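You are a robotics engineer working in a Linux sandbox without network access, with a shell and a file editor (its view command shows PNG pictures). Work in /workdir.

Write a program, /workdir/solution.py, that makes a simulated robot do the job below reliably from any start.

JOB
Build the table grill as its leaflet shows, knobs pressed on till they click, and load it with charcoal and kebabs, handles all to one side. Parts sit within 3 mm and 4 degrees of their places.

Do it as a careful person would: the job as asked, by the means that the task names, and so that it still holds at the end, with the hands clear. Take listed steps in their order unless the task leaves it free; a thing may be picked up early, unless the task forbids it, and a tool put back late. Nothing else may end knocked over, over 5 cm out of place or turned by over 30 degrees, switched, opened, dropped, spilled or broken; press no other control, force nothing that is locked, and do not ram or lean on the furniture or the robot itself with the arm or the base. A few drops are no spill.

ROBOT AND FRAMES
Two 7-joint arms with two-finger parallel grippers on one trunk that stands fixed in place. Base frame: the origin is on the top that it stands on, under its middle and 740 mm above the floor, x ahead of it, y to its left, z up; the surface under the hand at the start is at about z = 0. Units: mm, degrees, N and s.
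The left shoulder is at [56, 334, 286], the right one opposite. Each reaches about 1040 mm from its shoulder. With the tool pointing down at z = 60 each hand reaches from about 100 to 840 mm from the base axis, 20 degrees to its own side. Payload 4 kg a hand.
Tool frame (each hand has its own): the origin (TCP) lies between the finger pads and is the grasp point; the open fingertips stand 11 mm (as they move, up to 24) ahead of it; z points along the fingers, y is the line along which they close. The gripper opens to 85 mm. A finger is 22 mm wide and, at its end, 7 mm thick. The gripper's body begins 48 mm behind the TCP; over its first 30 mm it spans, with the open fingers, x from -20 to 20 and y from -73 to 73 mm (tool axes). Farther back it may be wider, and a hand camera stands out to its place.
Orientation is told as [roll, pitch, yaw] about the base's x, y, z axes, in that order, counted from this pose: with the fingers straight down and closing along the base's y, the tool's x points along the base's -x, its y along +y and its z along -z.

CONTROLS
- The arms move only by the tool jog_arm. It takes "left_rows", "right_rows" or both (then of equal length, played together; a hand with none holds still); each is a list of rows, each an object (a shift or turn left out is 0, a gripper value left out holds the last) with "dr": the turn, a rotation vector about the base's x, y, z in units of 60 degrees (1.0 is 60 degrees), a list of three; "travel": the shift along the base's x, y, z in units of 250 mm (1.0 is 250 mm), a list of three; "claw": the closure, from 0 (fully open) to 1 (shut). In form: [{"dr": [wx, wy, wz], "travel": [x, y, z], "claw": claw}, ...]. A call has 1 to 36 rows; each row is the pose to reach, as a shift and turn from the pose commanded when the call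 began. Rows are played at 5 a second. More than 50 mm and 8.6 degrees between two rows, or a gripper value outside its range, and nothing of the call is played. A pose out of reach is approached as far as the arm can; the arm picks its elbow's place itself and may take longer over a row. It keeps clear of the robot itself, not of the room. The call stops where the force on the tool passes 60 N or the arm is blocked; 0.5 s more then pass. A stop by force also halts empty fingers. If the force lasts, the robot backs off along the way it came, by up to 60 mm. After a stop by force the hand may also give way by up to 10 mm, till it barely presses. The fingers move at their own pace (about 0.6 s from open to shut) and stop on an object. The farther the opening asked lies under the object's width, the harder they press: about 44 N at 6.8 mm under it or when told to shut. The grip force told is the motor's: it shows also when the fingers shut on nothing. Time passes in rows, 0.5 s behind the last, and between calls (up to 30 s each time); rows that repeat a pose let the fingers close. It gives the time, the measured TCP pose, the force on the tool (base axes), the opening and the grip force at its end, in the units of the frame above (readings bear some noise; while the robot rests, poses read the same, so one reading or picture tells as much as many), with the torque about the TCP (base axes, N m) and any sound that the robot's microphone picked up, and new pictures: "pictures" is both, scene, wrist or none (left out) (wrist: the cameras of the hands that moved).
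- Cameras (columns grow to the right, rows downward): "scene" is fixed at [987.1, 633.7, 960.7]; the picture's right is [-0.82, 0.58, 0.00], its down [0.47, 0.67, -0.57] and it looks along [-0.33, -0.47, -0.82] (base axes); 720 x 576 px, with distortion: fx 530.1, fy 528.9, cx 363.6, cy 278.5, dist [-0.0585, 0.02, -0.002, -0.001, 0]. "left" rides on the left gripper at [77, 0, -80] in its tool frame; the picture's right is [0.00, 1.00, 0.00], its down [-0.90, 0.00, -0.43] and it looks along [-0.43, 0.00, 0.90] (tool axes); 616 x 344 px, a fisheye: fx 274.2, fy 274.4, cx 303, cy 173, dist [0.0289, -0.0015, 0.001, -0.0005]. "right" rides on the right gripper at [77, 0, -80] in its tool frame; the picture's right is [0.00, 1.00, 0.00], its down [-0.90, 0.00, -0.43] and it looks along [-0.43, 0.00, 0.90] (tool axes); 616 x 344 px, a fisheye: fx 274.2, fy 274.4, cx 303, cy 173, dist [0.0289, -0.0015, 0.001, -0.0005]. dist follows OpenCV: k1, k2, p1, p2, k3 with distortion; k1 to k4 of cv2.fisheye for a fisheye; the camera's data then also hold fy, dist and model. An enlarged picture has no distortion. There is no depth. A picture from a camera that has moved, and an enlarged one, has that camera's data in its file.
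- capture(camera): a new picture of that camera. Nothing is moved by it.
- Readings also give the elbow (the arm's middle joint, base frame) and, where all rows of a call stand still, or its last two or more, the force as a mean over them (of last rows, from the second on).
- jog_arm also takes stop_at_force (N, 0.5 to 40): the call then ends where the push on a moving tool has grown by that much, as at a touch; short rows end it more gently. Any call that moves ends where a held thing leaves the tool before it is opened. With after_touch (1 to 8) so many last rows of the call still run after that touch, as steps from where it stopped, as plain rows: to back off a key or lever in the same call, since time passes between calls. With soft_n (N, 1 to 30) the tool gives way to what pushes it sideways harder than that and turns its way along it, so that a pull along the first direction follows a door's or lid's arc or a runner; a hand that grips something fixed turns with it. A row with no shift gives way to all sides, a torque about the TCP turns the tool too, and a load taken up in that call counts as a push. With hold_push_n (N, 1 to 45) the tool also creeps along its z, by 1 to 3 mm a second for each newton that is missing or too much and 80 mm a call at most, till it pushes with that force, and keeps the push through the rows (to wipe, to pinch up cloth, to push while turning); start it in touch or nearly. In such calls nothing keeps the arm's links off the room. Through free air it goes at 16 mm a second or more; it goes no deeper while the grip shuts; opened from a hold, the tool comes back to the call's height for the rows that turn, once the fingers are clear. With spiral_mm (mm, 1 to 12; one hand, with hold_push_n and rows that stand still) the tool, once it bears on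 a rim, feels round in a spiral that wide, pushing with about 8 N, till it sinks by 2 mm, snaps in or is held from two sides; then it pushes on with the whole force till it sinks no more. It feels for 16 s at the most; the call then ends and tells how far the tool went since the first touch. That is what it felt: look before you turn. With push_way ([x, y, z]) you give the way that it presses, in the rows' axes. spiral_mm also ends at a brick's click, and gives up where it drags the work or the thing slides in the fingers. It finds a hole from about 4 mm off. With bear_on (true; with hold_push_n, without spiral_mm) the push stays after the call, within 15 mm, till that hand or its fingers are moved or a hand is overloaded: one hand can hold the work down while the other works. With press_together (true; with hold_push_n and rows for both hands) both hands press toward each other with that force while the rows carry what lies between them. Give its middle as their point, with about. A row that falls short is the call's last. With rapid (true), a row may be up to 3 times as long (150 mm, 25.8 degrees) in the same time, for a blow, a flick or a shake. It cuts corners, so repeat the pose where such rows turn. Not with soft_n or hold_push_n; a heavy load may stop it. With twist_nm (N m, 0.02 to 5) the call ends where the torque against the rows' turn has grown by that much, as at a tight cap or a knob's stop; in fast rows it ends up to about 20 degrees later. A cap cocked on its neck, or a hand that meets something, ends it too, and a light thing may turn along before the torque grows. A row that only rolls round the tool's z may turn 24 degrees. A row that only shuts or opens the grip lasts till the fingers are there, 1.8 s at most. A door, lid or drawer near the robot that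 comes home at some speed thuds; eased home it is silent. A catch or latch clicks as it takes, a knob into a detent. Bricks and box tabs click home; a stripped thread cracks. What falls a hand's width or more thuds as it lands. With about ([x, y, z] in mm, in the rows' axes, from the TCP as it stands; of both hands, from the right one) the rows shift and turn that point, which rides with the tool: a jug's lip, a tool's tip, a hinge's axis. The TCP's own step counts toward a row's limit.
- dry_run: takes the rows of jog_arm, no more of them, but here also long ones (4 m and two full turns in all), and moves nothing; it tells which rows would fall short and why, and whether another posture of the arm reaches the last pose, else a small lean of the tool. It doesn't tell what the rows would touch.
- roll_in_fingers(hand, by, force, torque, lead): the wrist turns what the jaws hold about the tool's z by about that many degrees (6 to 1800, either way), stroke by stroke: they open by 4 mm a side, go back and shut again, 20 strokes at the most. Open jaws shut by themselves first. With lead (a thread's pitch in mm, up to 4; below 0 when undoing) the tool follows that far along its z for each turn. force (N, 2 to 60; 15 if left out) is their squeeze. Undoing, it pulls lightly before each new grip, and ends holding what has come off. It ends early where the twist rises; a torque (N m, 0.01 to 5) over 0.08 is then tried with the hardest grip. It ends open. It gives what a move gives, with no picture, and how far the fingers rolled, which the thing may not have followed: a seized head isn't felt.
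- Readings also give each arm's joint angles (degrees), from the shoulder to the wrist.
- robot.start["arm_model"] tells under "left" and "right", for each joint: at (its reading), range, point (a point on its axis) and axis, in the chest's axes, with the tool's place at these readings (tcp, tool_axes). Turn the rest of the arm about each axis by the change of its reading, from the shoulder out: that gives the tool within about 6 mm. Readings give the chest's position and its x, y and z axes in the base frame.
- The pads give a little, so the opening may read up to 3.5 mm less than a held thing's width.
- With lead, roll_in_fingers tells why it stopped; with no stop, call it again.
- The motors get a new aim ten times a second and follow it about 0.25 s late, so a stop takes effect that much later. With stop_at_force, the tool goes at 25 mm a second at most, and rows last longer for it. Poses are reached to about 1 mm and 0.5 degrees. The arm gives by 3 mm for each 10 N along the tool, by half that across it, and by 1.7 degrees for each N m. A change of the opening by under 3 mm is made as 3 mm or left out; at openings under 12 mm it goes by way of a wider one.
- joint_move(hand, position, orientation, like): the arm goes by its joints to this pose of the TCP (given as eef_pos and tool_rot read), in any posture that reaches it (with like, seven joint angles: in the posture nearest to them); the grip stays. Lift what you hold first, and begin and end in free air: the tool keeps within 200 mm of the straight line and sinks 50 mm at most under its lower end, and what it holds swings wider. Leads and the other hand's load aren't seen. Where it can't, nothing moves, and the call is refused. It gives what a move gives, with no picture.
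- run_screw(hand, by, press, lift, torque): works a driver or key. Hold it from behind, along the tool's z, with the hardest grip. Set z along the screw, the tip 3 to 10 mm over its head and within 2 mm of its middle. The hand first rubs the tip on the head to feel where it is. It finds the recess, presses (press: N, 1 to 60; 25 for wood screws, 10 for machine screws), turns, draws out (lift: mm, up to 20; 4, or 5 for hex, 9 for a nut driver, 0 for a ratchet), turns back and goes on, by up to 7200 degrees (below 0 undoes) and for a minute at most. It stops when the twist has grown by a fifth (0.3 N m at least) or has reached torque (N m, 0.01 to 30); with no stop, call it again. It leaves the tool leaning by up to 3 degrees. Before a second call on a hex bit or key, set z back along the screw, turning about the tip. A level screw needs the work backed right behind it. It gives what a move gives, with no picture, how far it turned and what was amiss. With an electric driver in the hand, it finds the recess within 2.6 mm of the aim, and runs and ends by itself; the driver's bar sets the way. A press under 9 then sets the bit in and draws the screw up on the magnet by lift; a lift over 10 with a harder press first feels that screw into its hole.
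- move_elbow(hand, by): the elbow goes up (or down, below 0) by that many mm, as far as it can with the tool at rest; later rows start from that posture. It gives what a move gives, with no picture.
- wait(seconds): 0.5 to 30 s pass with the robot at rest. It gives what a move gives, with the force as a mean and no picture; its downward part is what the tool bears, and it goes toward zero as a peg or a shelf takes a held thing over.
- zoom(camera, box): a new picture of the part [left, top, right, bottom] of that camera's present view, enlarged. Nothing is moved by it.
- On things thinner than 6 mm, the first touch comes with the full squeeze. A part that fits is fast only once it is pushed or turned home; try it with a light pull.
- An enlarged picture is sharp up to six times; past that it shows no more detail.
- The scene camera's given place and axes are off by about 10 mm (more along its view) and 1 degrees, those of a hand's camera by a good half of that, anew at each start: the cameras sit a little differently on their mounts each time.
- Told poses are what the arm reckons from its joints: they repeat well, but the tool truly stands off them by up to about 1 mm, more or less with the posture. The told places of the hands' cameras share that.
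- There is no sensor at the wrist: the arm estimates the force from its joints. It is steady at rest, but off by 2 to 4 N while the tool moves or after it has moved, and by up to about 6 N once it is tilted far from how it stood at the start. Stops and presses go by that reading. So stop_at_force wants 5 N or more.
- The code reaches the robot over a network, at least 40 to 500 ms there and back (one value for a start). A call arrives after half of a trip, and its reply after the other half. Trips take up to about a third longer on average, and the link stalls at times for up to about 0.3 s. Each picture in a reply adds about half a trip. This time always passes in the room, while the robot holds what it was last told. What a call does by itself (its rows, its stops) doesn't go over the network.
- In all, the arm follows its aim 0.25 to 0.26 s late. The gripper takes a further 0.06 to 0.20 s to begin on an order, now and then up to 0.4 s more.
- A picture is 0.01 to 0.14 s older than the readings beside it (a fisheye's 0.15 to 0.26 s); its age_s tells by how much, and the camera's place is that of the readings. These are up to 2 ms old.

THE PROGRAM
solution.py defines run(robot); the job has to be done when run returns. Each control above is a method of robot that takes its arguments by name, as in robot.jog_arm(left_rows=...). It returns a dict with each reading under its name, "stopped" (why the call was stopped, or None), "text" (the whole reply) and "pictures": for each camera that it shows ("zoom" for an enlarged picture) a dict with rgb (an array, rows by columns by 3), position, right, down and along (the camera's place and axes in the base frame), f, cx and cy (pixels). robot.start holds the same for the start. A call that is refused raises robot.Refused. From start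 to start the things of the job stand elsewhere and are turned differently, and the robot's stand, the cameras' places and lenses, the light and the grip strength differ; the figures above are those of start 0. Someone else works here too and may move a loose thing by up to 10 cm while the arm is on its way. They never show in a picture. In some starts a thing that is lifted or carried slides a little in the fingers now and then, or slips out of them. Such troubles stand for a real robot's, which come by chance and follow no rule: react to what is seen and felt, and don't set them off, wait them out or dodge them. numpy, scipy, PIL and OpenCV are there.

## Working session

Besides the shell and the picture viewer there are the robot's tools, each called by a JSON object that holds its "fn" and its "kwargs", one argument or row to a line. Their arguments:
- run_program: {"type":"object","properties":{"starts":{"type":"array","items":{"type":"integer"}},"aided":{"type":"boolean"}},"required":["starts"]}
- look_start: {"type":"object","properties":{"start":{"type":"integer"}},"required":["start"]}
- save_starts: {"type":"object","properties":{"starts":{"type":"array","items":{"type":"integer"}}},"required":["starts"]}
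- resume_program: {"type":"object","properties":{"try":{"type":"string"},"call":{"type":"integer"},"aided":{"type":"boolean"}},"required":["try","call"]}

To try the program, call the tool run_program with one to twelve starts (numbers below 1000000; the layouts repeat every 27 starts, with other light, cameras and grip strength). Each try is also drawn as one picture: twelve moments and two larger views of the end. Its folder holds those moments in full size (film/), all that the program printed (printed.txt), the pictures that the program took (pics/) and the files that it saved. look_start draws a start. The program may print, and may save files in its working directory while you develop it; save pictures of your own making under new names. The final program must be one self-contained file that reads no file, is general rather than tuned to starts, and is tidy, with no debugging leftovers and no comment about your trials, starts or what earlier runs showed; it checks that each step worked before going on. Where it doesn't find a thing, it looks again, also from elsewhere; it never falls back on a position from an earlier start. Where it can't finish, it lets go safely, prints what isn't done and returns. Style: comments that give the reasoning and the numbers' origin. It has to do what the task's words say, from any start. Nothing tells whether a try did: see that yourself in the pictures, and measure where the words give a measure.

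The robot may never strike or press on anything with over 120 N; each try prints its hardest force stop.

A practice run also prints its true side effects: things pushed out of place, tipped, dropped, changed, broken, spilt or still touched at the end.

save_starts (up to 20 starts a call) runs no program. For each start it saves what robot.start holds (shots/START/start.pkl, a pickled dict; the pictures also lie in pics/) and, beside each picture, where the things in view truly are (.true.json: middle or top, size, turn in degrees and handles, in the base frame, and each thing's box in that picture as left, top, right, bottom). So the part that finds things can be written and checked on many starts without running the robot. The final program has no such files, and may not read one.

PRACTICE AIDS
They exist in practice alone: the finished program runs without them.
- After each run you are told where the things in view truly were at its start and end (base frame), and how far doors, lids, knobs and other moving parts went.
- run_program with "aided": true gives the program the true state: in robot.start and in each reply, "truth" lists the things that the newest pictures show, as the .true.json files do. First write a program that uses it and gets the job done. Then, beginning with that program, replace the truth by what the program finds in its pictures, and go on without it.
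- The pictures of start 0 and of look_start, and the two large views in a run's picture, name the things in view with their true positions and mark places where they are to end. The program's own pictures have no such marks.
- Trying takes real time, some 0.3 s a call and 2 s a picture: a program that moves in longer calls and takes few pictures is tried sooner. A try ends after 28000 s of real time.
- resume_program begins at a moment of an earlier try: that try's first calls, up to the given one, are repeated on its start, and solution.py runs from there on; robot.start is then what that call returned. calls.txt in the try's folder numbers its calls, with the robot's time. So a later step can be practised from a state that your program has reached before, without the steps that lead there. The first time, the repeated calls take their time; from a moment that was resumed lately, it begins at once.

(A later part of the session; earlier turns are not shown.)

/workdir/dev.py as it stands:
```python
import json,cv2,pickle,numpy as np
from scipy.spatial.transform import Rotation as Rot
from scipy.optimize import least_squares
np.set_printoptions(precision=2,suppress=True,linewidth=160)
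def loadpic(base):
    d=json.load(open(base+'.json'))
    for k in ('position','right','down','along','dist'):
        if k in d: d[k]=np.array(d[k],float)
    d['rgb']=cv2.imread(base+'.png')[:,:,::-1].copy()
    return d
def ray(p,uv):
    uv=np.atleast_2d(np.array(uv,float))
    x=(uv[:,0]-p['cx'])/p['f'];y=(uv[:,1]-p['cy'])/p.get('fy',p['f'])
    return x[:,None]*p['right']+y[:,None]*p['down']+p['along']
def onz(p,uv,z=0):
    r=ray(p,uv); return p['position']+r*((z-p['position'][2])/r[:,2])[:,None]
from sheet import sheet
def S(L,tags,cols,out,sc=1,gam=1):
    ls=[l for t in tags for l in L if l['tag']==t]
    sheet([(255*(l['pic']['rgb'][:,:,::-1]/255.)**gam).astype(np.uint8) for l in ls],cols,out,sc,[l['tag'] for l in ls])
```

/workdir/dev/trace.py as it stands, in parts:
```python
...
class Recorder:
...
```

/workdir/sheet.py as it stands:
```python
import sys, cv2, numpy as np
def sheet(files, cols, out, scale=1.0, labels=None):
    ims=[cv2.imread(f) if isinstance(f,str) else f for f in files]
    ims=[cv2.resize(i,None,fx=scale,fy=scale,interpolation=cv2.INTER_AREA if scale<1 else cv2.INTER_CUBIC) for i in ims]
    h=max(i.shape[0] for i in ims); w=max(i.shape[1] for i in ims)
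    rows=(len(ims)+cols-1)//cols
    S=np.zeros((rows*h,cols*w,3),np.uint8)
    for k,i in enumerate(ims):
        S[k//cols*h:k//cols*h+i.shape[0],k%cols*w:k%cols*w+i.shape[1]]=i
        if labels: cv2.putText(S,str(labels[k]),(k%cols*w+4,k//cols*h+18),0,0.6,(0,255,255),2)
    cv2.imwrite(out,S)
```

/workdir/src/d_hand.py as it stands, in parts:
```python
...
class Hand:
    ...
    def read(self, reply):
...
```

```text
left True False [565. 109. 280.] err [-0.05 -0.43  0.42 -0.2   0.1   0.17] roll 337/315 strain 0.34 [ 70.47 104.04 -40.36]
left True False [686.92 133.5  276.05] err [ 0.67  0.64 -0.09  0.1   0.12 -0.08] roll 291/270 strain 0.07 [ 60.02 103.59 -52.36]
left True False [677.47 397.54 279.01] err [-0.35 -0.18  0.7  -0.   -0.2   0.04] roll 206/180 strain 0.00 [ 26.44 141.54 -79.32]
left True False [460. 400. 280.] err [ 0.68  0.24 -0.24  0.1  -0.2   0.12] roll 145/90 strain 0.00 [  78.63  272.1  -166.01]
left True False [330. 450. 330.] err [ 0.32  0.74 -0.19 -0.    0.3   0.1 ] roll 127/66 strain 0.00 [  38.56  314.69 -137.34]
right True False [549.21  95.28 279.09] err [ 0.68 -0.18  0.59  0.13  0.1   0.01] roll 289/300 strain 0.45 [ 45.13 -42.52 -13.02]
right True False [549.21  95.28 279.09] err [-0.25  0.48 -0.78  0.07  0.11  0.  ] roll 209/215 strain 0.45 [ 25.43 -27.62  -3.12]
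right True False [549.21  95.28 279.09] err [ 0.04  0.08  0.37  0.18  0.07 -0.22] roll 130/130 strain 0.45 [ 4.13 -8.52  2.98]
right True False [549.21  95.28 279.09] err [-0.28  0.06  0.65 -0.23 -0.16  0.11] roll 49/45 strain 0.45 [-11.77  13.18   0.08]
right True False [678.9  -48.68 276.05] err [ 0.49  0.16 -0.65 -0.2   0.11  0.02] roll 93/90 strain 0.49 [-5.18  7.75  1.2 ]
right True False [ 697.65 -223.72  279.01] err [-0.05 -0.23  0.41  0.02  0.   -0.24] roll 179/180 strain 0.42 [  0.75 -15.42   0.72]
right True False [ 500. -200.  280.] err [-0.23  0.47  0.34 -0.1  -0.2   0.26] roll 258/270 strain 0.00 [ 22.73 -63.32  -7.  ]
right True False [ 390. -290.  350.] err [ 0.02 -0.59 -0.22 -0.1   0.2  -0.1 ] roll 262/263 strain 0.00 [ -0.41 -16.61   0.06]
real 68 s, cpu 2 s, 44 calls

start 13: the program ran to its end; ended at 65 s after 44 calls; force stops 0; side effects: none; picture: runs/008_start13/film.png
truly, at the start (base frame, mm): black grill frame middle [534.0, 80.0, 60.0], turned 96.0 degrees; steel ash pan middle [727.0, -232.0, 10.0], turned 101.0 degrees; iron coal grate middle [443.0, 372.0, 13.0], turned 81.0 degrees; long grill wall middle [487.0, -251.0, 55.0], turned 112.0 degrees; short grill wall middle [565.0, -219.0, 55.0], turned 112.0 degrees; long grill wall middle [448.0, -267.0, 55.0], turned 112.0 degrees; short grill wall middle [526.0, -235.0, 55.0], turned 112.0 degrees; charcoal briquette middle [797.0, -3.0, 14.0], turned 98.0 degrees; charcoal briquette middle [720.0, 7.0, 14.0], turned 76.0 degrees; charcoal briquette middle [820.0, 210.0, 14.0], turned -169.0 degrees; charcoal briquette middle [776.0, 88.0, 14.0], turned 77.0 degrees; charcoal briquette middle [744.0, 163.0, 14.0], turned -80.0 degrees; seekh kebab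 middle [685.0, 296.0, 16.0], turned 90.0 degrees; seekh kebab middle [685.0, 352.0, 16.0], turned 90.0 degrees; seekh kebab middle [685.0, 408.0, 16.0], turned 90.0 degrees; seekh kebab middle [685.0, 464.0, 16.0], turned 90.0 degrees
truly, at the end (base frame, mm): black grill frame middle [534.0, 80.0, 60.0], turned 96.0 degrees; steel ash pan middle [727.0, -232.0, 10.0], turned 101.0 degrees; iron coal grate middle [443.0, 372.0, 13.0], turned 81.0 degrees; long grill wall middle [487.0, -251.0, 55.0], turned 112.0 degrees; short grill wall middle [565.0, -219.0, 55.0], turned 112.0 degrees; long grill wall middle [448.0, -267.0, 55.0], turned 112.0 degrees; short grill wall middle [526.0, -235.0, 55.0], turned 112.0 degrees; charcoal briquette middle [797.0, -3.0, 14.0], turned 98.0 degrees; charcoal briquette middle [720.0, 7.0, 14.0], turned 76.0 degrees; charcoal briquette middle [820.0, 210.0, 14.0], turned -169.0 degrees; charcoal briquette middle [776.0, 88.0, 14.0], turned 77.0 degrees; charcoal briquette middle [744.0, 163.0, 14.0], turned -80.0 degrees; seekh kebab middle [685.0, 296.0, 16.0], turned 90.0 degrees; seekh kebab middle [685.0, 352.0, 16.0], turned 90.0 degrees; seekh kebab middle [685.0, 408.0, 16.0], turned 90.0 degrees; seekh kebab middle [685.0, 464.0, 16.0], turned 90.0 degrees
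right True False [ 390. -290.  350.] err [ 0.03  0.12  0.18 -0.2   0.   -0.1 ] roll 261/263 strain 0.00 [  0.49 -16.58   0.15]
left True False [534.  80. 280.] err [ 0.18 -0.49  0.29 -0.2   0.1  -0.01] roll 75/60 strain 0.00 [ 52.16  72.42 -18.94]
left True False [534.  80. 280.] err [-0.27 -0.5  -0.57 -0.1   0.   -0.11] roll 152/145 strain 0.00 [23.26 38.32 -5.04]
left True False [534.  80. 280.] err [-0.35 -0.02 -0.13  0.1  -0.1   0.09] roll 229/230 strain 0.00 [ 2.06  2.32 -0.84]
left True False [534.  80. 280.] err [ 0.04 -0.34  0.26 -0.1  -0.1   0.09] roll 306/315 strain 0.34 [-16.84 -35.78  -2.64]
left True False [686.92 133.51 276.05] err [ 0.38  0.14  0.47  0.2   0.04 -0.2 ] roll 265/270 strain 0.07 [ -3.8  -19.54  -3.33]
left True False [677.47 397.54 279.01] err [-0.73 -0.08 -0.8  -0.09  0.1  -0.16] roll 180/180 strain 0.00 [-0.47  5.55 -0.8 ]
left True False [460. 400. 280.] err [ 0.96 -0.16  0.48 -0.    0.1   0.23] roll 95/90 strain 0.00 [-3.49 35.12 -2.26]
left True False [330. 450. 330.] err [ 0.18  0.92 -0.36 -0.1  -0.1  -0.2 ] roll 66/66 strain 0.00 [-0.48  2.77 -0.44]
right True False [534.  80. 280.] err [-0.45 -0.02  0.18  0.3   0.    0.07] roll 288/300 strain 0.57 [ 51.07 -42.9  -20.67]
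right True False [534.  80. 280.] err [ 0.7  -0.52 -0.64 -0.1  -0.2   0.06] roll 207/215 strain 0.57 [ 34.17 -32.    -9.57]
right True False [534.  80. 280.] err [ 0.33 -0.39 -0.06  0.    0.   -0.03] roll 127/130 strain 0.57 [ 15.07 -17.    -1.67]
right True False [534.  80. 280.] err [ 0.52 -0.35  0.37 -0.   -0.2  -0.13] roll 47/45 strain 0.57 [-3.03  1.2   2.13]
right True False [678.9  -48.68 276.05] err [ 0.39  0.23 -0.23  0.   -0.09  0.06] roll 90/90 strain 0.48 [ 2.11 -8.01  1.89]
right True False [ 697.65 -223.73  279.01] err [-0.44 -0.25  0.38 -0.1   0.1  -0.04] roll 175/180 strain 0.42 [  4.85 -30.2   -1.39]
right True False [ 500. -200.  280.] err [ 0.99  0.18 -0.39 -0.2  -0.1  -0.14] roll 254/270 strain 0.00 [ 32.8  -83.29 -13.07]
right True False [ 390. -290.  350.] err [-0.35  0.   -0.39 -0.    0.2   0.3 ] roll 260/263 strain 0.00 [  1.49 -23.48   0.05]
real 71 s, cpu 2 s, 44 calls

start 15: the program ran to its end; ended at 53 s after 44 calls; force stops 0; side effects: none; picture: runs/008_start15/film.png
truly, at the start (base frame, mm): black grill frame middle [550.0, 80.0, 60.0], turned 90.0 degrees; steel ash pan middle [735.0, -237.0, 10.0], turned 65.0 degrees; iron coal grate middle [459.0, 387.0, 13.0], turned -92.0 degrees; long grill wall middle [495.0, -241.0, 55.0], turned 96.0 degrees; short grill wall middle [579.0, -233.0, 55.0], turned 96.0 degrees; long grill wall middle [454.0, -245.0, 55.0], turned 96.0 degrees; short grill wall middle [537.0, -237.0, 55.0], turned 96.0 degrees; charcoal briquette middle [683.0, 33.0, 14.0], turned 64.0 degrees; charcoal briquette middle [717.0, 110.0, 14.0], turned 121.0 degrees; charcoal briquette middle [798.0, 89.0, 14.0], turned 144.0 degrees; charcoal briquette middle [438.0, 120.0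, 14.0], turned 1.0 degrees; charcoal briquette middle [758.0, 213.0, 14.0], turned 177.0 degrees; seekh kebab middle [700.0, 344.0, 16.0], turned 89.0 degrees; seekh kebab middle [700.0, 400.0, 16.0], turned 89.0 degrees; seekh kebab middle [701.0, 456.0, 16.0], turned 89.0 degrees; seekh kebab middle [701.0, 512.0, 16.0], turned 89.0 degrees
truly, at the end (base frame, mm): black grill frame middle [550.0, 80.0, 60.0], turned 90.0 degrees; steel ash pan middle [735.0, -237.0, 10.0], turned 65.0 degrees; iron coal grate middle [459.0, 387.0, 13.0], turned -92.0 degrees; long grill wall middle [495.0, -241.0, 55.0], turned 96.0 degrees; short grill wall middle [579.0, -233.0, 55.0], turned 96.0 degrees; long grill wall middle [454.0, -245.0, 55.0], turned 96.0 degrees; short grill wall middle [537.0, -237.0, 55.0], turned 96.0 degrees; charcoal briquette middle [683.0, 33.0, 14.0], turned 64.0 degrees; charcoal briquette middle [717.0, 110.0, 14.0], turned 121.0 degrees; charcoal briquette middle [798.0, 89.0, 14.0], turned 144.0 degrees; charcoal briquette middle [438.0, 120.0, 14.0], turned 1.0 degrees; charcoal briquette middle [758.0, 213.0, 14.0], turned 177.0 degrees; seekh kebab middle [700.0, 344.0, 16.0], turned 89.0 degrees; seekh kebab middle [700.0, 400.0, 16.0], turned 89.0 degrees; seekh kebab middle [701.0, 456.0, 16.0], turned 89.0 degrees; seekh kebab middle [701.0, 512.0, 16.0], turned 89.0 degrees
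right True False [ 390. -290.  350.] err [-0.11  0.04 -0.06  0.    0.   -0.  ] roll 263/263 strain 0.00 [ 0.56 -8.6  -0.05]
left True False [550.  80. 280.] err [-0.06  0.05  0.37 -0.1  -0.3  -0.13] roll 80/60 strain 0.00 [ 66.44  89.4  -31.22]
left True False [550.  80. 280.] err [ 0.2  -0.17 -1.08 -0.   -0.2  -0.03] roll 157/145 strain 0.00 [ 38.34  58.6  -13.52]
left True False [550.  80. 280.] err [ 0.38  0.1  -0.19 -0.1  -0.1   0.07] roll 233/230 strain 0.00 [13.34 23.4  -1.42]
left True False [550.  80. 280.] err [-0.16 -0.1   0.31  0.2   0.2   0.07] roll 312/315 strain 0.34 [ -2.66 -11.5   -2.42]
left True False [686.92 133.5  276.05] err [ 0.62  0.19  0.83  0.4  -0.1  -0.02] roll 269/270 strain 0.07 [ 4.1   2.48 -2.64]
left True False [677.47 397.54 279.01] err [-0.3  -0.41 -1.09 -0.31 -0.1   0.14] roll 183/180 strain 0.00 [-1.47 27.74 -3.  ]
left True False [460. 400. 280.] err [ 0.28  0.35 -0.43 -0.1  -0.    0.13] roll 101/90 strain 0.00 [-5.34 62.3  -6.32]
left True False [330. 450. 330.] err [ 0.49  0.65  0.19  0.2   0.3  -0.1 ] roll 64/66 strain 0.00 [-0.1   0.61 -0.54]
right True False [533.96  66.58 279.09] err [ 0.52  0.26 -0.27  0.13 -0.    0.03] roll 290/300 strain 0.00 [ 40.4  -39.91  -9.6 ]
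right True False [533.96  66.58 279.09] err [-0.36 -0.13 -0.15 -0.13 -0.29  0.01] roll 212/215 strain 0.00 [ 15.6  -16.61  -1.6 ]
right True False [533.96  66.58 279.09] err [-0.52  0.16 -0.39 -0.13 -0.01  0.01] roll 133/130 strain 0.00 [-7.4   9.49 -0.7 ]
right True False [533.96  66.58 279.09] err [ 0.57 -0.59 -0.37  0.16  0.04  0.03] roll 55/45 strain 0.34 [-30.4   39.19  -5.7 ]
right True False [678.9  -48.68 276.05] err [-0.51  0.03 -0.14  0.1  -0.32 -0.1 ] roll 97/90 strain 0.48 [-12.07  26.88  -2.21]
right True False [ 697.65 -223.73  279.01] err [-0.28  0.   -0.17  0.2   0.1  -0.04] roll 182/180 strain 0.42 [-2.14  4.79  1.71]
right True False [ 500. -200.  280.] err [ 0.16  0.11  0.71 -0.1   0.   -0.04] roll 265/270 strain 0.00 [  9.67 -32.42  -1.41]
right True False [ 390. -290.  350.] err [-0.27  0.4  -0.02 -0.2  -0.    0.1 ] roll 262/263 strain 0.00 [-0.44 -9.5  -0.15]
real 64 s, cpu 2 s, 44 calls

start 19: the program ran to its end; ended at 56 s after 44 calls; force stops 0; side effects: none; picture: runs/008_start19/film.png
truly, at the start (base frame, mm): black grill frame middle [481.0, 75.0, 60.0], turned -104.0 degrees; steel ash pan middle [782.0, -240.0, 10.0], turned 89.0 degrees; iron coal grate middle [433.0, 362.0, 13.0], turned 91.0 degrees; long grill wall middle [578.0, -249.0, 55.0], turned 88.0 degrees; short grill wall middle [662.0, -252.0, 55.0], turned 88.0 degrees; long grill wall middle [536.0, -247.0, 55.0], turned 88.0 degrees; short grill wall middle [620.0, -250.0, 55.0], turned 88.0 degrees; charcoal briquette middle [663.0, -49.0, 14.0], turned 70.0 degrees; charcoal briquette middle [814.0, 100.0, 14.0], turned -36.0 degrees; charcoal briquette middle [738.0, 99.0, 14.0], turned -83.0 degrees; charcoal briquette middle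 [684.0, 221.0, 14.0], turned 79.0 degrees; charcoal briquette middle [786.0, 177.0, 14.0], turned 67.0 degrees; seekh kebab middle [693.0, 316.0, 16.0], turned 88.0 degrees; seekh kebab middle [695.0, 372.0, 16.0], turned 88.0 degrees; seekh kebab middle [697.0, 428.0, 16.0], turned 88.0 degrees; seekh kebab middle [699.0, 484.0, 16.0], turned 88.0 degrees
truly, at the end (base frame, mm): black grill frame middle [481.0, 75.0, 60.0], turned -104.0 degrees; steel ash pan middle [782.0, -240.0, 10.0], turned 89.0 degrees; iron coal grate middle [433.0, 362.0, 13.0], turned 91.0 degrees; long grill wall middle [578.0, -249.0, 55.0], turned 88.0 degrees; short grill wall middle [662.0, -252.0, 55.0], turned 88.0 degrees; long grill wall middle [536.0, -247.0, 55.0], turned 88.0 degrees; short grill wall middle [620.0, -250.0, 55.0], turned 88.0 degrees; charcoal briquette middle [663.0, -49.0, 14.0], turned 70.0 degrees; charcoal briquette middle [814.0, 100.0, 14.0], turned -36.0 degrees; charcoal briquette middle [738.0, 99.0, 14.0], turned -83.0 degrees; charcoal briquette middle [684.0, 221.0, 14.0], turned 79.0 degrees; charcoal briquette middle [786.0, 177.0, 14.0], turned 67.0 degrees; seekh kebab middle [693.0, 316.0, 16.0], turned 88.0 degrees; seekh kebab middle [695.0, 372.0, 16.0], turned 88.0 degrees; seekh kebab middle [697.0, 428.0, 16.0], turned 88.0 degrees; seekh kebab middle [699.0, 484.0, 16.0], turned 88.0 degrees
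right True False [ 390. -290.  350.] err [-0.52  0.03 -0.33  0.1   0.2   0.4 ] roll 262/263 strain 0.00 [  1.71 -12.39   0.15]
left True False [481.  75. 280.] err [ 0.38 -0.51  0.5  -0.2  -0.    0.1 ] roll 74/60 strain 0.00 [ 48.52  61.76 -12.78]
left True False [481.  75. 280.] err [-0.78 -0.1  -0.61  0.2   0.1  -0.1 ] roll 151/145 strain 0.00 [19.52 28.66 -1.68]
left True False [481.  75. 280.] err [ 0.13  0.34 -0.25 -0.2  -0.1   0.1 ] roll 228/230 strain 0.00 [-0.58 -2.34  0.12]
left True False [481.  75. 280.] err [ 0.05  0.54 -0.35  0.3  -0.1  -0.  ] roll 306/315 strain 0.34 [-16.68 -36.44  -3.68]
left True False [686.92 133.5  276.05] err [-0.04 -0.28 -0.04  0.2  -0.1  -0.02] roll 264/270 strain 0.07 [ -4.89 -23.83  -3.45]
left True False [677.47 397.54 279.01] err [-0.01 -0.18  0.44 -0.22  0.2   0.24] roll 179/180 strain 0.00 [-0.36  1.64  0.39]
left True False [460. 400. 280.] err [ 1.45  0.04  0.29 -0.1   0.   -0.07] roll 95/90 strain 0.00 [-2.15 31.41 -2.04]
left True False [330. 450. 330.] err [ 0.05  1.27  0.14  0.2   0.1  -0.1 ] roll 65/66 strain 0.00 [-2.54  2.84 -0.34]
right True False [481.  75. 280.] err [ 0.44  0.17  0.17  0.1  -0.1  -0.11] roll 287/300 strain 0.00 [ 60.11 -47.38 -18.1 ]
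right True False [481.  75. 280.] err [-0.04  0.61  0.13 -0.1  -0.2  -0.01] roll 209/215 strain 0.00 [ 30.11 -25.38  -6.2 ]
right True False [481.  75. 280.] err [-0.28  0.24 -0.11 -0.1  -0.    0.09] roll 130/130 strain 0.00 [ 3.01 -1.58 -0.7 ]
right True False [481.  75. 280.] err [-0.08  0.11  0.49  0.1   0.1   0.09] roll 52/45 strain 0.34 [-21.89  25.42  -2.8 ]
right True False [678.9  -48.68 276.05] err [ 0.7   0.49  0.45 -0.1  -0.27  0.19] roll 94/90 strain 0.48 [-6.09 16.77 -2.1 ]
right True False [ 697.65 -223.73  279.01] err [-0.19 -0.17 -0.15  0.02  0.1  -0.24] roll 180/180 strain 0.42 [ 0.85 -5.41  0.92]
right True False [ 500. -200.  280.] err [ 0.22  0.21 -0.43 -0.2  -0.2  -0.14] roll 261/270 strain 0.00 [ 16.64 -47.39  -4.14]
right True False [ 390. -290.  350.] err [-0.15 -0.7   0.09  0.    0.    0.2 ] roll 262/263 strain 0.00 [  1.61 -12.39   0.15]
real 68 s, cpu 2 s, 44 calls

start 22: the program ran to its end; ended at 48 s after 44 calls; force stops 0; side effects: none; picture: runs/008_start22/film.png
truly, at the start (base frame, mm): black grill frame middle [587.0, 97.0, 60.0], turned 91.0 degrees; steel ash pan middle [779.0, -248.0, 10.0], turned 81.0 degrees; iron coal grate middle [425.0, 403.0, 13.0], turned 178.0 degrees; long grill wall middle [548.0, -254.0, 55.0], turned 62.0 degrees; short grill wall middle [622.0, -293.0, 55.0], turned 62.0 degrees; long grill wall middle [511.0, -234.0, 55.0], turned 62.0 degrees; short grill wall middle [585.0, -274.0, 55.0], turned 62.0 degrees; charcoal briquette middle [576.0, -94.0, 14.0], turned -82.0 degrees; charcoal briquette middle [816.0, -14.0, 14.0], turned 121.0 degrees; charcoal briquette middle [840.0, 60.0, 14.0], turned 110.0 degrees; charcoal briquette middle [746.0, 222.0,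 14.0], turned 133.0 degrees; charcoal briquette middle [735.0, 42.0, 14.0], turned 39.0 degrees; seekh kebab middle [755.0, 309.0, 16.0], turned 88.0 degrees; seekh kebab middle [757.0, 365.0, 16.0], turned 88.0 degrees; seekh kebab middle [759.0, 421.0, 16.0], turned 88.0 degrees; seekh kebab middle [760.0, 477.0, 16.0], turned 88.0 degrees
truly, at the end (base frame, mm): black grill frame middle [587.0, 97.0, 60.0], turned 91.0 degrees; steel ash pan middle [779.0, -248.0, 10.0], turned 81.0 degrees; iron coal grate middle [425.0, 403.0, 13.0], turned 178.0 degrees; long grill wall middle [548.0, -254.0, 55.0], turned 62.0 degrees; short grill wall middle [622.0, -293.0, 55.0], turned 62.0 degrees; long grill wall middle [511.0, -234.0, 55.0], turned 62.0 degrees; short grill wall middle [585.0, -274.0, 55.0], turned 62.0 degrees; charcoal briquette middle [576.0, -94.0, 14.0], turned -82.0 degrees; charcoal briquette middle [816.0, -14.0, 14.0], turned 121.0 degrees; charcoal briquette middle [840.0, 60.0, 14.0], turned 110.0 degrees; charcoal briquette middle [746.0, 222.0, 14.0], turned 133.0 degrees; charcoal briquette middle [735.0, 42.0, 14.0], turned 39.0 degrees; seekh kebab middle [755.0, 309.0, 16.0], turned 88.0 degrees; seekh kebab middle [757.0, 365.0, 16.0], turned 88.0 degrees; seekh kebab middle [759.0, 421.0, 16.0], turned 88.0 degrees; seekh kebab middle [760.0, 477.0, 16.0], turned 88.0 degrees
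right True False [ 390. -290.  350.] err [-0.36 -0.05  0.04 -0.1  -0.2   0.2 ] roll 262/263 strain 0.00 [  0.48 -12.39   0.15]
left True False [587.  97. 280.] err [ 0.25 -0.08  0.15 -0.3  -0.1   0.05] roll 67/60 strain 0.00 [21.77 37.23 -6.58]
left True False [587.  97. 280.] err [-0.5   0.19 -0.18 -0.1  -0.    0.05] roll 145/145 strain 0.00 [ 4.27  6.43 -1.38]
left True False [587.  97. 280.] err [-0.37  0.15  0.16  0.2  -0.1   0.05] roll 223/230 strain 0.00 [-10.43 -32.87  -5.18]
left True False [587.  97. 280.] err [-0.12  0.13 -0.64 -0.1   0.   -0.15] roll 301/315 strain 0.34 [-20.13 -67.57 -14.18]
left True False [686.92 133.5  276.05] err [ 0.68  0.19  0.4   0.1  -0.02  0.1 ] roll 260/270 strain 0.07 [ -8.88 -46.49  -9.46]
left True False [677.47 397.53 279.01] err [ 0.09 -0.65 -0.62 -0.1  -0.1   0.05] roll 174/180 strain 0.00 [  5.43 -24.4   -2.59]
left True False [460. 400. 280.] err [ 1.01  0.7   0.05  0.3  -0.1  -0.16] roll 91/90 strain 0.00 [-2.6   9.19 -0.16]
left True False [330. 450. 330.] err [ 0.2   0.26  0.83 -0.    0.2   0.  ] roll 66/66 strain 0.00 [-1.61  5.66 -0.34]
right True False [554.62  70.76 276.35] err [ 0.56  0.62  0.95 -0.   -0.14  0.13] roll 287/300 strain 0.00 [ 52.35 -50.76 -15.77]
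right True False [554.62  70.76 276.35] err [-0.1   0.14 -0.88 -0.03 -0.08  0.03] roll 209/215 strain 0.00 [ 25.55 -26.76  -4.57]
right True False [554.62  70.76 276.35] err [ 0.52  0.12 -0.13  0.23 -0.14 -0.19] roll 131/130 strain 0.00 [ 0.35 -0.76  0.33]
right True False [554.62  70.76 276.35] err [ 0.28 -0.01 -0.63 -0.01  0.05 -0.04] roll 53/45 strain 0.34 [-21.55  30.34  -3.77]
right True False [678.9  -48.69 276.05] err [0.66 0.54 0.04 0.1  0.01 0.05] roll 95/90 strain 0.48 [-8.11 17.94 -0.96]
right True False [ 697.65 -223.73  279.01] err [-0.34 -0.37  0.2  -0.09 -0.2  -0.13] roll 180/180 strain 0.42 [ 1.74 -3.15 -1.17]
right True False [ 500. -200.  280.] err [ 0.05 -0.19 -0.8  -0.1   0.3  -0.02] roll 262/270 strain 0.00 [ 16.69 -48.33  -4.26]
right True False [ 390. -290.  350.] err [ 0.08 -0.45  0.37 -0.2   0.1   0.2 ] roll 262/263 strain 0.00 [  0.48 -12.49  -0.15]
real 61 s, cpu 2 s, 44 calls

start 23: the program ran to its end; ended at 52 s after 44 calls; force stops 0; side effects: none; picture: runs/008_start23/film.png
truly, at the start (base frame, mm): black grill frame middle [508.0, 102.0, 60.0], turned -180.0 degrees; steel ash pan middle [765.0, -236.0, 10.0], turned 96.0 degrees; iron coal grate middle [435.0, 457.0, 13.0], turned 50.0 degrees; long grill wall middle [485.0, -214.0, 55.0], turned 63.0 degrees; short grill wall middle [560.0, -252.0, 55.0], turned 63.0 degrees; long grill wall middle [448.0, -195.0, 55.0], turned 63.0 degrees; short grill wall middle [523.0, -233.0, 55.0], turned 63.0 degrees; charcoal briquette middle [798.0, 202.0, 14.0], turned 91.0 degrees; charcoal briquette middle [653.0, -46.0, 14.0], turned -9.0 degrees; charcoal briquette middle [707.0, 75.0, 14.0], turned -75.0 degrees; charcoal briquette middle [793.0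, -60.0, 14.0], turned 3.0 degrees; charcoal briquette middle [692.0, 205.0, 14.0], turned 153.0 degrees; seekh kebab middle [709.0, 326.0, 16.0], turned 93.0 degrees; seekh kebab middle [706.0, 382.0, 16.0], turned 93.0 degrees; seekh kebab middle [702.0, 438.0, 16.0], turned 93.0 degrees; seekh kebab middle [699.0, 494.0, 16.0], turned 93.0 degrees
truly, at the end (base frame, mm): black grill frame middle [508.0, 102.0, 60.0], turned -180.0 degrees; steel ash pan middle [765.0, -236.0, 10.0], turned 96.0 degrees; iron coal grate middle [435.0, 457.0, 13.0], turned 50.0 degrees; long grill wall middle [485.0, -214.0, 55.0], turned 63.0 degrees; short grill wall middle [560.0, -252.0, 55.0], turned 63.0 degrees; long grill wall middle [448.0, -195.0, 55.0], turned 63.0 degrees; short grill wall middle [523.0, -233.0, 55.0], turned 63.0 degrees; charcoal briquette middle [798.0, 202.0, 14.0], turned 91.0 degrees; charcoal briquette middle [653.0, -46.0, 14.0], turned -9.0 degrees; charcoal briquette middle [707.0, 75.0, 14.0], turned -75.0 degrees; charcoal briquette middle [793.0, -60.0, 14.0], turned 3.0 degrees; charcoal briquette middle [692.0, 205.0, 14.0], turned 153.0 degrees; seekh kebab middle [709.0, 326.0, 16.0], turned 93.0 degrees; seekh kebab middle [706.0, 382.0, 16.0], turned 93.0 degrees; seekh kebab middle [702.0, 438.0, 16.0], turned 93.0 degrees; seekh kebab middle [699.0, 494.0, 16.0], turned 93.0 degrees
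right True False [ 390. -290.  350.] err [-0.26 -0.3  -0.2  -0.1  -0.    0.1 ] roll 264/263 strain 0.00 [-1.42 -4.52 -0.24]
left True False [508. 102. 280.] err [-0.15 -0.08 -0.18  0.    0.   -0.06] roll 67/60 strain 0.00 [23.38 38.83 -3.89]
left True False [508. 102. 280.] err [-0.06  0.16 -0.15 -0.   -0.1  -0.06] roll 145/145 strain 0.00 [ 3.18  7.03 -0.19]
left True False [508. 102. 280.] err [-0.19  0.31 -0.59 -0.2  -0.2   0.04] roll 222/230 strain 0.00 [-13.52 -29.07  -2.29]
left True False [508. 102. 280.] err [0.04 0.16 0.38 0.2  0.1  0.04] roll 299/315 strain 0.34 [-27.62 -73.07 -13.19]
left True False [686.92 133.5  276.05] err [ 0.15 -0.02  0.51  0.3  -0.03  0.2 ] roll 259/270 strain 0.07 [ -9.78 -48.39  -9.47]
left True False [677.47 397.54 279.01] err [-0.26 -0.29 -0.26 -0.29  0.   -0.06] roll 174/180 strain 0.00 [  3.44 -21.57  -1.54]
left True False [460. 400. 280.] err [ 0.26  0.33  0.01  0.2  -0.1   0.12] roll 90/90 strain 0.00 [-2.49  8.18 -0.18]
left True False [330. 450. 330.] err [ 0.55  0.2  -0.33  0.2   0.1  -0.1 ] roll 66/66 strain 0.00 [-2.25  4.74 -0.34]
right True False [508. 102. 280.] err [ 0.3  -0.04  0.5   0.   -0.2   0.05] roll 295/300 strain 0.49 [ 22.94 -24.13  -1.87]
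right True False [508. 102. 280.] err [-0.14  0.04  0.48  0.1   0.1   0.15] roll 215/215 strain 0.49 [ 4.04 -7.43  2.23]
right True False [508. 102. 280.] err [ 0.12 -0.14  0.15  0.2   0.1  -0.15] roll 135/130 strain 0.49 [-13.96  11.77   2.23]
right True False [508. 102. 280.] err [-0.47 -0.24  0.3  -0.    0.1   0.05] roll 55/45 strain 0.49 [-30.16  35.77  -6.67]
right True False [678.9  -48.68 276.05] err [ 0.44  0.09 -0.08  0.2  -0.13 -0.14] roll 98/90 strain 0.49 [-16.27  33.83  -2.1 ]
right True False [ 697.65 -223.72  279.01] err [ 0.39  0.26 -0.48 -0.11 -0.1   0.16] roll 184/180 strain 0.42 [-2.15 12.57  0.03]
right True False [ 500. -200.  280.] err [ 0.52 -0.74 -0.11  0.    0.2  -0.05] roll 267/270 strain 0.00 [  6.62 -24.34  -0.05]
right True False [ 390. -290.  350.] err [-0.41 -0.27  0.13 -0.1   0.2   0.  ] roll 263/263 strain 0.00 [-1.32 -7.62 -0.04]
real 65 s, cpu 2 s, 44 calls

start 24: the program ran to its end; ended at 54 s after 44 calls; force stops 0; side effects: none; picture: runs/008_start24/film.png
truly, at the start (base frame, mm): black grill frame middle [457.0, 104.0, 60.0], turned -94.0 degrees; steel ash pan middle [769.0, -213.0, 10.0], turned 92.0 degrees; iron coal grate middle [448.0, 429.0, 13.0], turned 107.0 degrees; long grill wall middle [579.0, -257.0, 55.0], turned 101.0 degrees; short grill wall middle [661.0, -242.0, 55.0], turned 101.0 degrees; long grill wall middle [537.0, -265.0, 55.0], turned 101.0 degrees; short grill wall middle [620.0, -250.0, 55.0], turned 101.0 degrees; charcoal briquette middle [660.0, -83.0, 14.0], turned -120.0 degrees; charcoal briquette middle [755.0, -44.0, 14.0], turned 105.0 degrees; charcoal briquette middle [688.0, 97.0, 14.0], turned 82.0 degrees; charcoal briquette middle [777.0, 44.0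, 14.0], turned 90.0 degrees; charcoal briquette middle [703.0, 188.0, 14.0], turned 98.0 degrees; seekh kebab middle [684.0, 316.0, 16.0], turned 86.0 degrees; seekh kebab middle [688.0, 372.0, 16.0], turned 86.0 degrees; seekh kebab middle [692.0, 428.0, 16.0], turned 86.0 degrees; seekh kebab middle [696.0, 484.0, 16.0], turned 86.0 degrees
truly, at the end (base frame, mm): black grill frame middle [457.0, 104.0, 60.0], turned -94.0 degrees; steel ash pan middle [769.0, -213.0, 10.0], turned 92.0 degrees; iron coal grate middle [448.0, 429.0, 13.0], turned 107.0 degrees; long grill wall middle [579.0, -257.0, 55.0], turned 101.0 degrees; short grill wall middle [661.0, -242.0, 55.0], turned 101.0 degrees; long grill wall middle [537.0, -265.0, 55.0], turned 101.0 degrees; short grill wall middle [620.0, -250.0, 55.0], turned 101.0 degrees; charcoal briquette middle [660.0, -83.0, 14.0], turned -120.0 degrees; charcoal briquette middle [755.0, -44.0, 14.0], turned 105.0 degrees; charcoal briquette middle [688.0, 97.0, 14.0], turned 82.0 degrees; charcoal briquette middle [777.0, 44.0, 14.0], turned 90.0 degrees; charcoal briquette middle [703.0, 188.0, 14.0], turned 98.0 degrees; seekh kebab middle [684.0, 316.0, 16.0], turned 86.0 degrees; seekh kebab middle [688.0, 372.0, 16.0], turned 86.0 degrees; seekh kebab middle [692.0, 428.0, 16.0], turned 86.0 degrees; seekh kebab middle [696.0, 484.0, 16.0], turned 86.0 degrees
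right True False [ 390. -290.  350.] err [-0.42 -0.73 -0.57 -0.    0.2   0.3 ] roll 261/263 strain 0.00 [  0.56 -15.28   0.04]
left True False [457. 104. 280.] err [ 0.18  0.04 -0.02 -0.1  -0.3  -0.05] roll 69/60 strain 0.00 [28.31 42.56 -5.31]
left True False [457. 104. 280.] err [ 0.07  0.12  0.16  0.1  -0.2   0.15] roll 147/145 strain 0.00 [10.11 14.56 -1.21]
left True False [457. 104. 280.] err [ 0.14  0.36 -0.57 -0.2  -0.1   0.25] roll 226/230 strain 0.00 [ -4.69 -10.34  -0.21]
left True False [457. 104. 280.] err [-0.54  0.23 -0.28  0.3   0.3  -0.05] roll 304/315 strain 0.34 [-19.59 -46.34  -6.01]
left True False [686.92 133.5  276.05] err [ 0.63  0.03  0.22  0.1  -0.06 -0.21] roll 262/270 strain 0.07 [ -6.99 -33.5   -4.64]
left True False [677.47 397.53 279.01] err [-0.29 -0.08  0.92  0.2   0.1   0.05] roll 177/180 strain 0.00 [ 1.52 -8.39 -1.07]
left True False [460. 400. 280.] err [ 0.46  0.61 -0.87 -0.2  -0.    0.05] roll 93/90 strain 0.00 [-2.34 24.3  -1.27]
left True False [330. 450. 330.] err [-0.58 -0.4  -0.6  -0.1   0.1  -0.1 ] roll 66/66 strain 0.00 [-0.25  4.88 -0.54]
right True False [457. 104. 280.] err [ 0.3  -0.19  0.83  0.1  -0.1   0.07] roll 285/300 strain 0.00 [ 72.7  -49.4  -24.19]
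right True False [457. 104. 280.] err [-0.45  0.39 -0.47  0.3  -0.1   0.07] roll 207/215 strain 0.00 [ 41.7  -31.3   -8.99]
right True False [457. 104. 280.] err [-0.06  0.22  0.09  0.1  -0.1  -0.03] roll 128/130 strain 0.00 [ 13.8  -13.2   -0.99]
right True False [457. 104. 280.] err [ 0.19 -0.1   0.45 -0.1  -0.2  -0.03] roll 50/45 strain 0.34 [-13.2   11.8   -0.09]
right True False [678.9  -48.69 276.05] err [-0.12  0.36 -0.16 -0.1   0.24  0.22] roll 92/90 strain 0.48 [-4.11  8.87 -0.47]
right True False [ 697.65 -223.73  279.01] err [-0.1   0.27 -0.13 -0.29 -0.1  -0.13] roll 178/180 strain 0.42 [  2.75 -14.24  -0.29]
right True False [ 500. -200.  280.] err [ 0.29  0.38  0.53 -0.1   0.1   0.08] roll 258/270 strain 0.00 [ 23.75 -63.42  -7.28]
right True False [ 390. -290.  350.] err [-0.75 -0.66  0.41 -0.2   0.1  -0.1 ] roll 261/263 strain 0.00 [  0.66 -16.48  -0.06]
real 63 s, cpu 2 s, 44 calls

start 26: the program ran to its end; ended at 61 s after 44 calls; force stops 0; side effects: none; picture: runs/008_start26/film.png
truly, at the start (base frame, mm): black grill frame middle [519.0, 67.0, 60.0], turned 89.0 degrees; steel ash pan middle [762.0, -307.0, 10.0], turned 84.0 degrees; iron coal grate middle [472.0, 407.0, 13.0], turned -80.0 degrees; long grill wall middle [573.0, -212.0, 55.0], turned 90.0 degrees; short grill wall middle [657.0, -213.0, 55.0], turned 90.0 degrees; long grill wall middle [531.0, -212.0, 55.0], turned 90.0 degrees; short grill wall middle [615.0, -212.0, 55.0], turned 90.0 degrees; charcoal briquette middle [725.0, -146.0, 14.0], turned -60.0 degrees; charcoal briquette middle [804.0, -77.0, 14.0], turned 169.0 degrees; charcoal briquette middle [710.0, 233.0, 14.0], turned 70.0 degrees; charcoal briquette middle [781.0,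 101.0, 14.0], turned 72.0 degrees; charcoal briquette middle [777.0, 204.0, 14.0], turned 180.0 degrees; seekh kebab middle [686.0, 320.0, 16.0], turned 87.0 degrees; seekh kebab middle [689.0, 376.0, 16.0], turned 87.0 degrees; seekh kebab middle [692.0, 432.0, 16.0], turned 87.0 degrees; seekh kebab middle [695.0, 488.0, 16.0], turned 87.0 degrees
truly, at the end (base frame, mm): black grill frame middle [519.0, 67.0, 60.0], turned 89.0 degrees; steel ash pan middle [762.0, -307.0, 10.0], turned 84.0 degrees; iron coal grate middle [472.0, 407.0, 13.0], turned -80.0 degrees; long grill wall middle [573.0, -212.0, 55.0], turned 90.0 degrees; short grill wall middle [657.0, -213.0, 55.0], turned 90.0 degrees; long grill wall middle [531.0, -212.0, 55.0], turned 90.0 degrees; short grill wall middle [615.0, -212.0, 55.0], turned 90.0 degrees; charcoal briquette middle [725.0, -146.0, 14.0], turned -60.0 degrees; charcoal briquette middle [804.0, -77.0, 14.0], turned 169.0 degrees; charcoal briquette middle [710.0, 233.0, 14.0], turned 70.0 degrees; charcoal briquette middle [781.0, 101.0, 14.0], turned 72.0 degrees; charcoal briquette middle [777.0, 204.0, 14.0], turned 180.0 degrees; seekh kebab middle [686.0, 320.0, 16.0], turned 87.0 degrees; seekh kebab middle [689.0, 376.0, 16.0], turned 87.0 degrees; seekh kebab middle [692.0, 432.0, 16.0], turned 87.0 degrees; seekh kebab middle [695.0, 488.0, 16.0], turned 87.0 degrees
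right True False [ 390. -290.  350.] err [-0.62 -0.35  0.16 -0.2   0.1   0.3 ] roll 262/263 strain 0.00 [  0.59 -12.6   -0.14]
left True False [519.  67. 280.] err [ 0.47  0.02 -0.09 -0.1   0.1   0.08] roll 73/60 strain 0.00 [ 45.46  64.25 -13.88]
left True False [519.  67. 280.] err [ 0.14  0.54 -0.02 -0.2  -0.2   0.08] roll 150/145 strain 0.00 [19.36 30.25 -2.58]
left True False [519.  67. 280.] err [ 0.1  -0.5  -0.13  0.1   0.    0.08] roll 228/230 strain 0.00 [-3.54 -3.85  0.32]
left True False [519.  67. 280.] err [ 0.01  0.27 -0.28  0.2  -0.   -0.12] roll 305/315 strain 0.34 [-20.64 -40.95  -4.68]
left True False [686.92 133.51 276.05] err [ 0.58 -0.33  0.85  0.1   0.02 -0.11] roll 264/270 strain 0.07 [ -6.8  -25.56  -2.43]
left True False [677.47 397.54 279.01] err [-0.51 -0.53 -0.09  0.1   0.    0.03] roll 178/180 strain 0.00 [-1.46 -1.62  1.17]
left True False [460. 400. 280.] err [ 0.82 -0.09 -0.66 -0.2  -0.    0.21] roll 94/90 strain 0.00 [-3.29 30.02 -1.41]
left True False [330. 450. 330.] err [ 0.36  0.27  0.56  0.2  -0.   -0.1 ] roll 65/66 strain 0.00 [-2.32  1.6  -0.54]
right True False [519.  67. 280.] err [ 0.43  0.78  0.06  0.2   0.1  -0.06] roll 289/300 strain 0.21 [ 50.76 -45.65 -16.04]
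right True False [519.  67. 280.] err [-0.75  0.87  0.54 -0.2  -0.2   0.14] roll 209/215 strain 0.21 [ 25.76 -27.45  -3.94]
right True False [519.  67. 280.] err [-0.11 -0.36  0.49  0.2  -0.   -0.06] roll 130/130 strain 0.21 [ 3.76 -6.55  1.76]
right True False [519.  67. 280.] err [ 0.54 -0.29 -0.15  0.1   0.    0.14] roll 51/45 strain 0.34 [-17.34  19.65  -1.04]
right True False [678.89 -48.68 276.05] err [ 0.31  0.14  0.21  0.1  -0.11 -0.05] roll 94/90 strain 0.48 [-6.15 11.8   0.15]
right True False [ 697.65 -223.72  279.01] err [ 0.37 -0.36 -1.57 -0.2  -0.1  -0.05] roll 180/180 strain 0.42 [ 1.86 -9.27 -0.1 ]
right True False [ 500. -200.  280.] err [ 0.55 -0.19  0.31  0.1  -0.1  -0.16] roll 261/270 strain 0.00 [ 19.72 -53.39  -5.5 ]
right True False [ 390. -290.  350.] err [ 0.25  0.09  0.75 -0.1   0.1  -0.1 ] roll 262/263 strain 0.00 [  1.59 -15.    -0.04]
real 69 s, cpu 2 s, 44 calls
```

```bash
cd /workdir; cat > dv.py <<'E'
from dev import *
import glob,time,os,sys
def src(which='abcdefghijklmnop',g=None):
    for p in sorted(glob.glob('src/*.py')):
        if p[4] in which: exec(compile(open(p).read(),p,'exec'),globals())
src()
def run(robot): pass
exec(open('dev/trace.py').read())
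def bgr(im,gam=.75): return (255*(np.clip(im[:,:,::-1],0,255)/255.)**gam).astype(np.uint8)
def draw(sights,k=1,gam=.7):
    out={}
    for s in sights:
        if id(s.picture) not in out:
            out[id(s.picture)]=cv2.resize(bgr(s.picture.smooth,gam),None,fx=k,fy=k,interpolation=cv2.INTER_CUBIC)
        im=out[id(s.picture)]
        for p,h in zip(s.pixels,getattr(s,'hits',np.ones(len(s.pixels)))):
            cv2.circle(im,tuple(np.round(((p+.5)*k-.5)*16).astype(int)),16,(0,255,0) if h else (0,0,255),-1,cv2.LINE_AA,4)
    return list(out.values())
def survey(n):
    import io,contextlib
    g=dict(globals());exec(open('dev/x2.py').read(),g)
    rec=Recorder(None,f'runs/008_start{n}/trace.pkl',999,False)
    with contextlib.redirect_stdout(io.StringIO()): L,R,sc=g['run'](rec)
    truth=json.load(open(f'shots/{n}/pics/000_scene.true.json'))['things']
    return L,R,sc,g['LOG'],truth
STARTS=[3,7,8,13,15,19,22,23,24,26]
E
cat > t13.py <<'E'
from dv import *
ims=[]
for n in STARTS:
    L,R,sc,LOG,truth=survey(n)
    s=[p for t,p in LOG if t=='survey']
    ims+=[bgr(s[1].smooth,1),bgr(s[11].smooth,1),cv2.resize(bgr([p for t,p in LOG if t=='scenet'][0].smooth,1),(430,344))]
sheet(ims,6,'view/s1.png',.5)
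E
python t13.py
```

```text
(no output)
```

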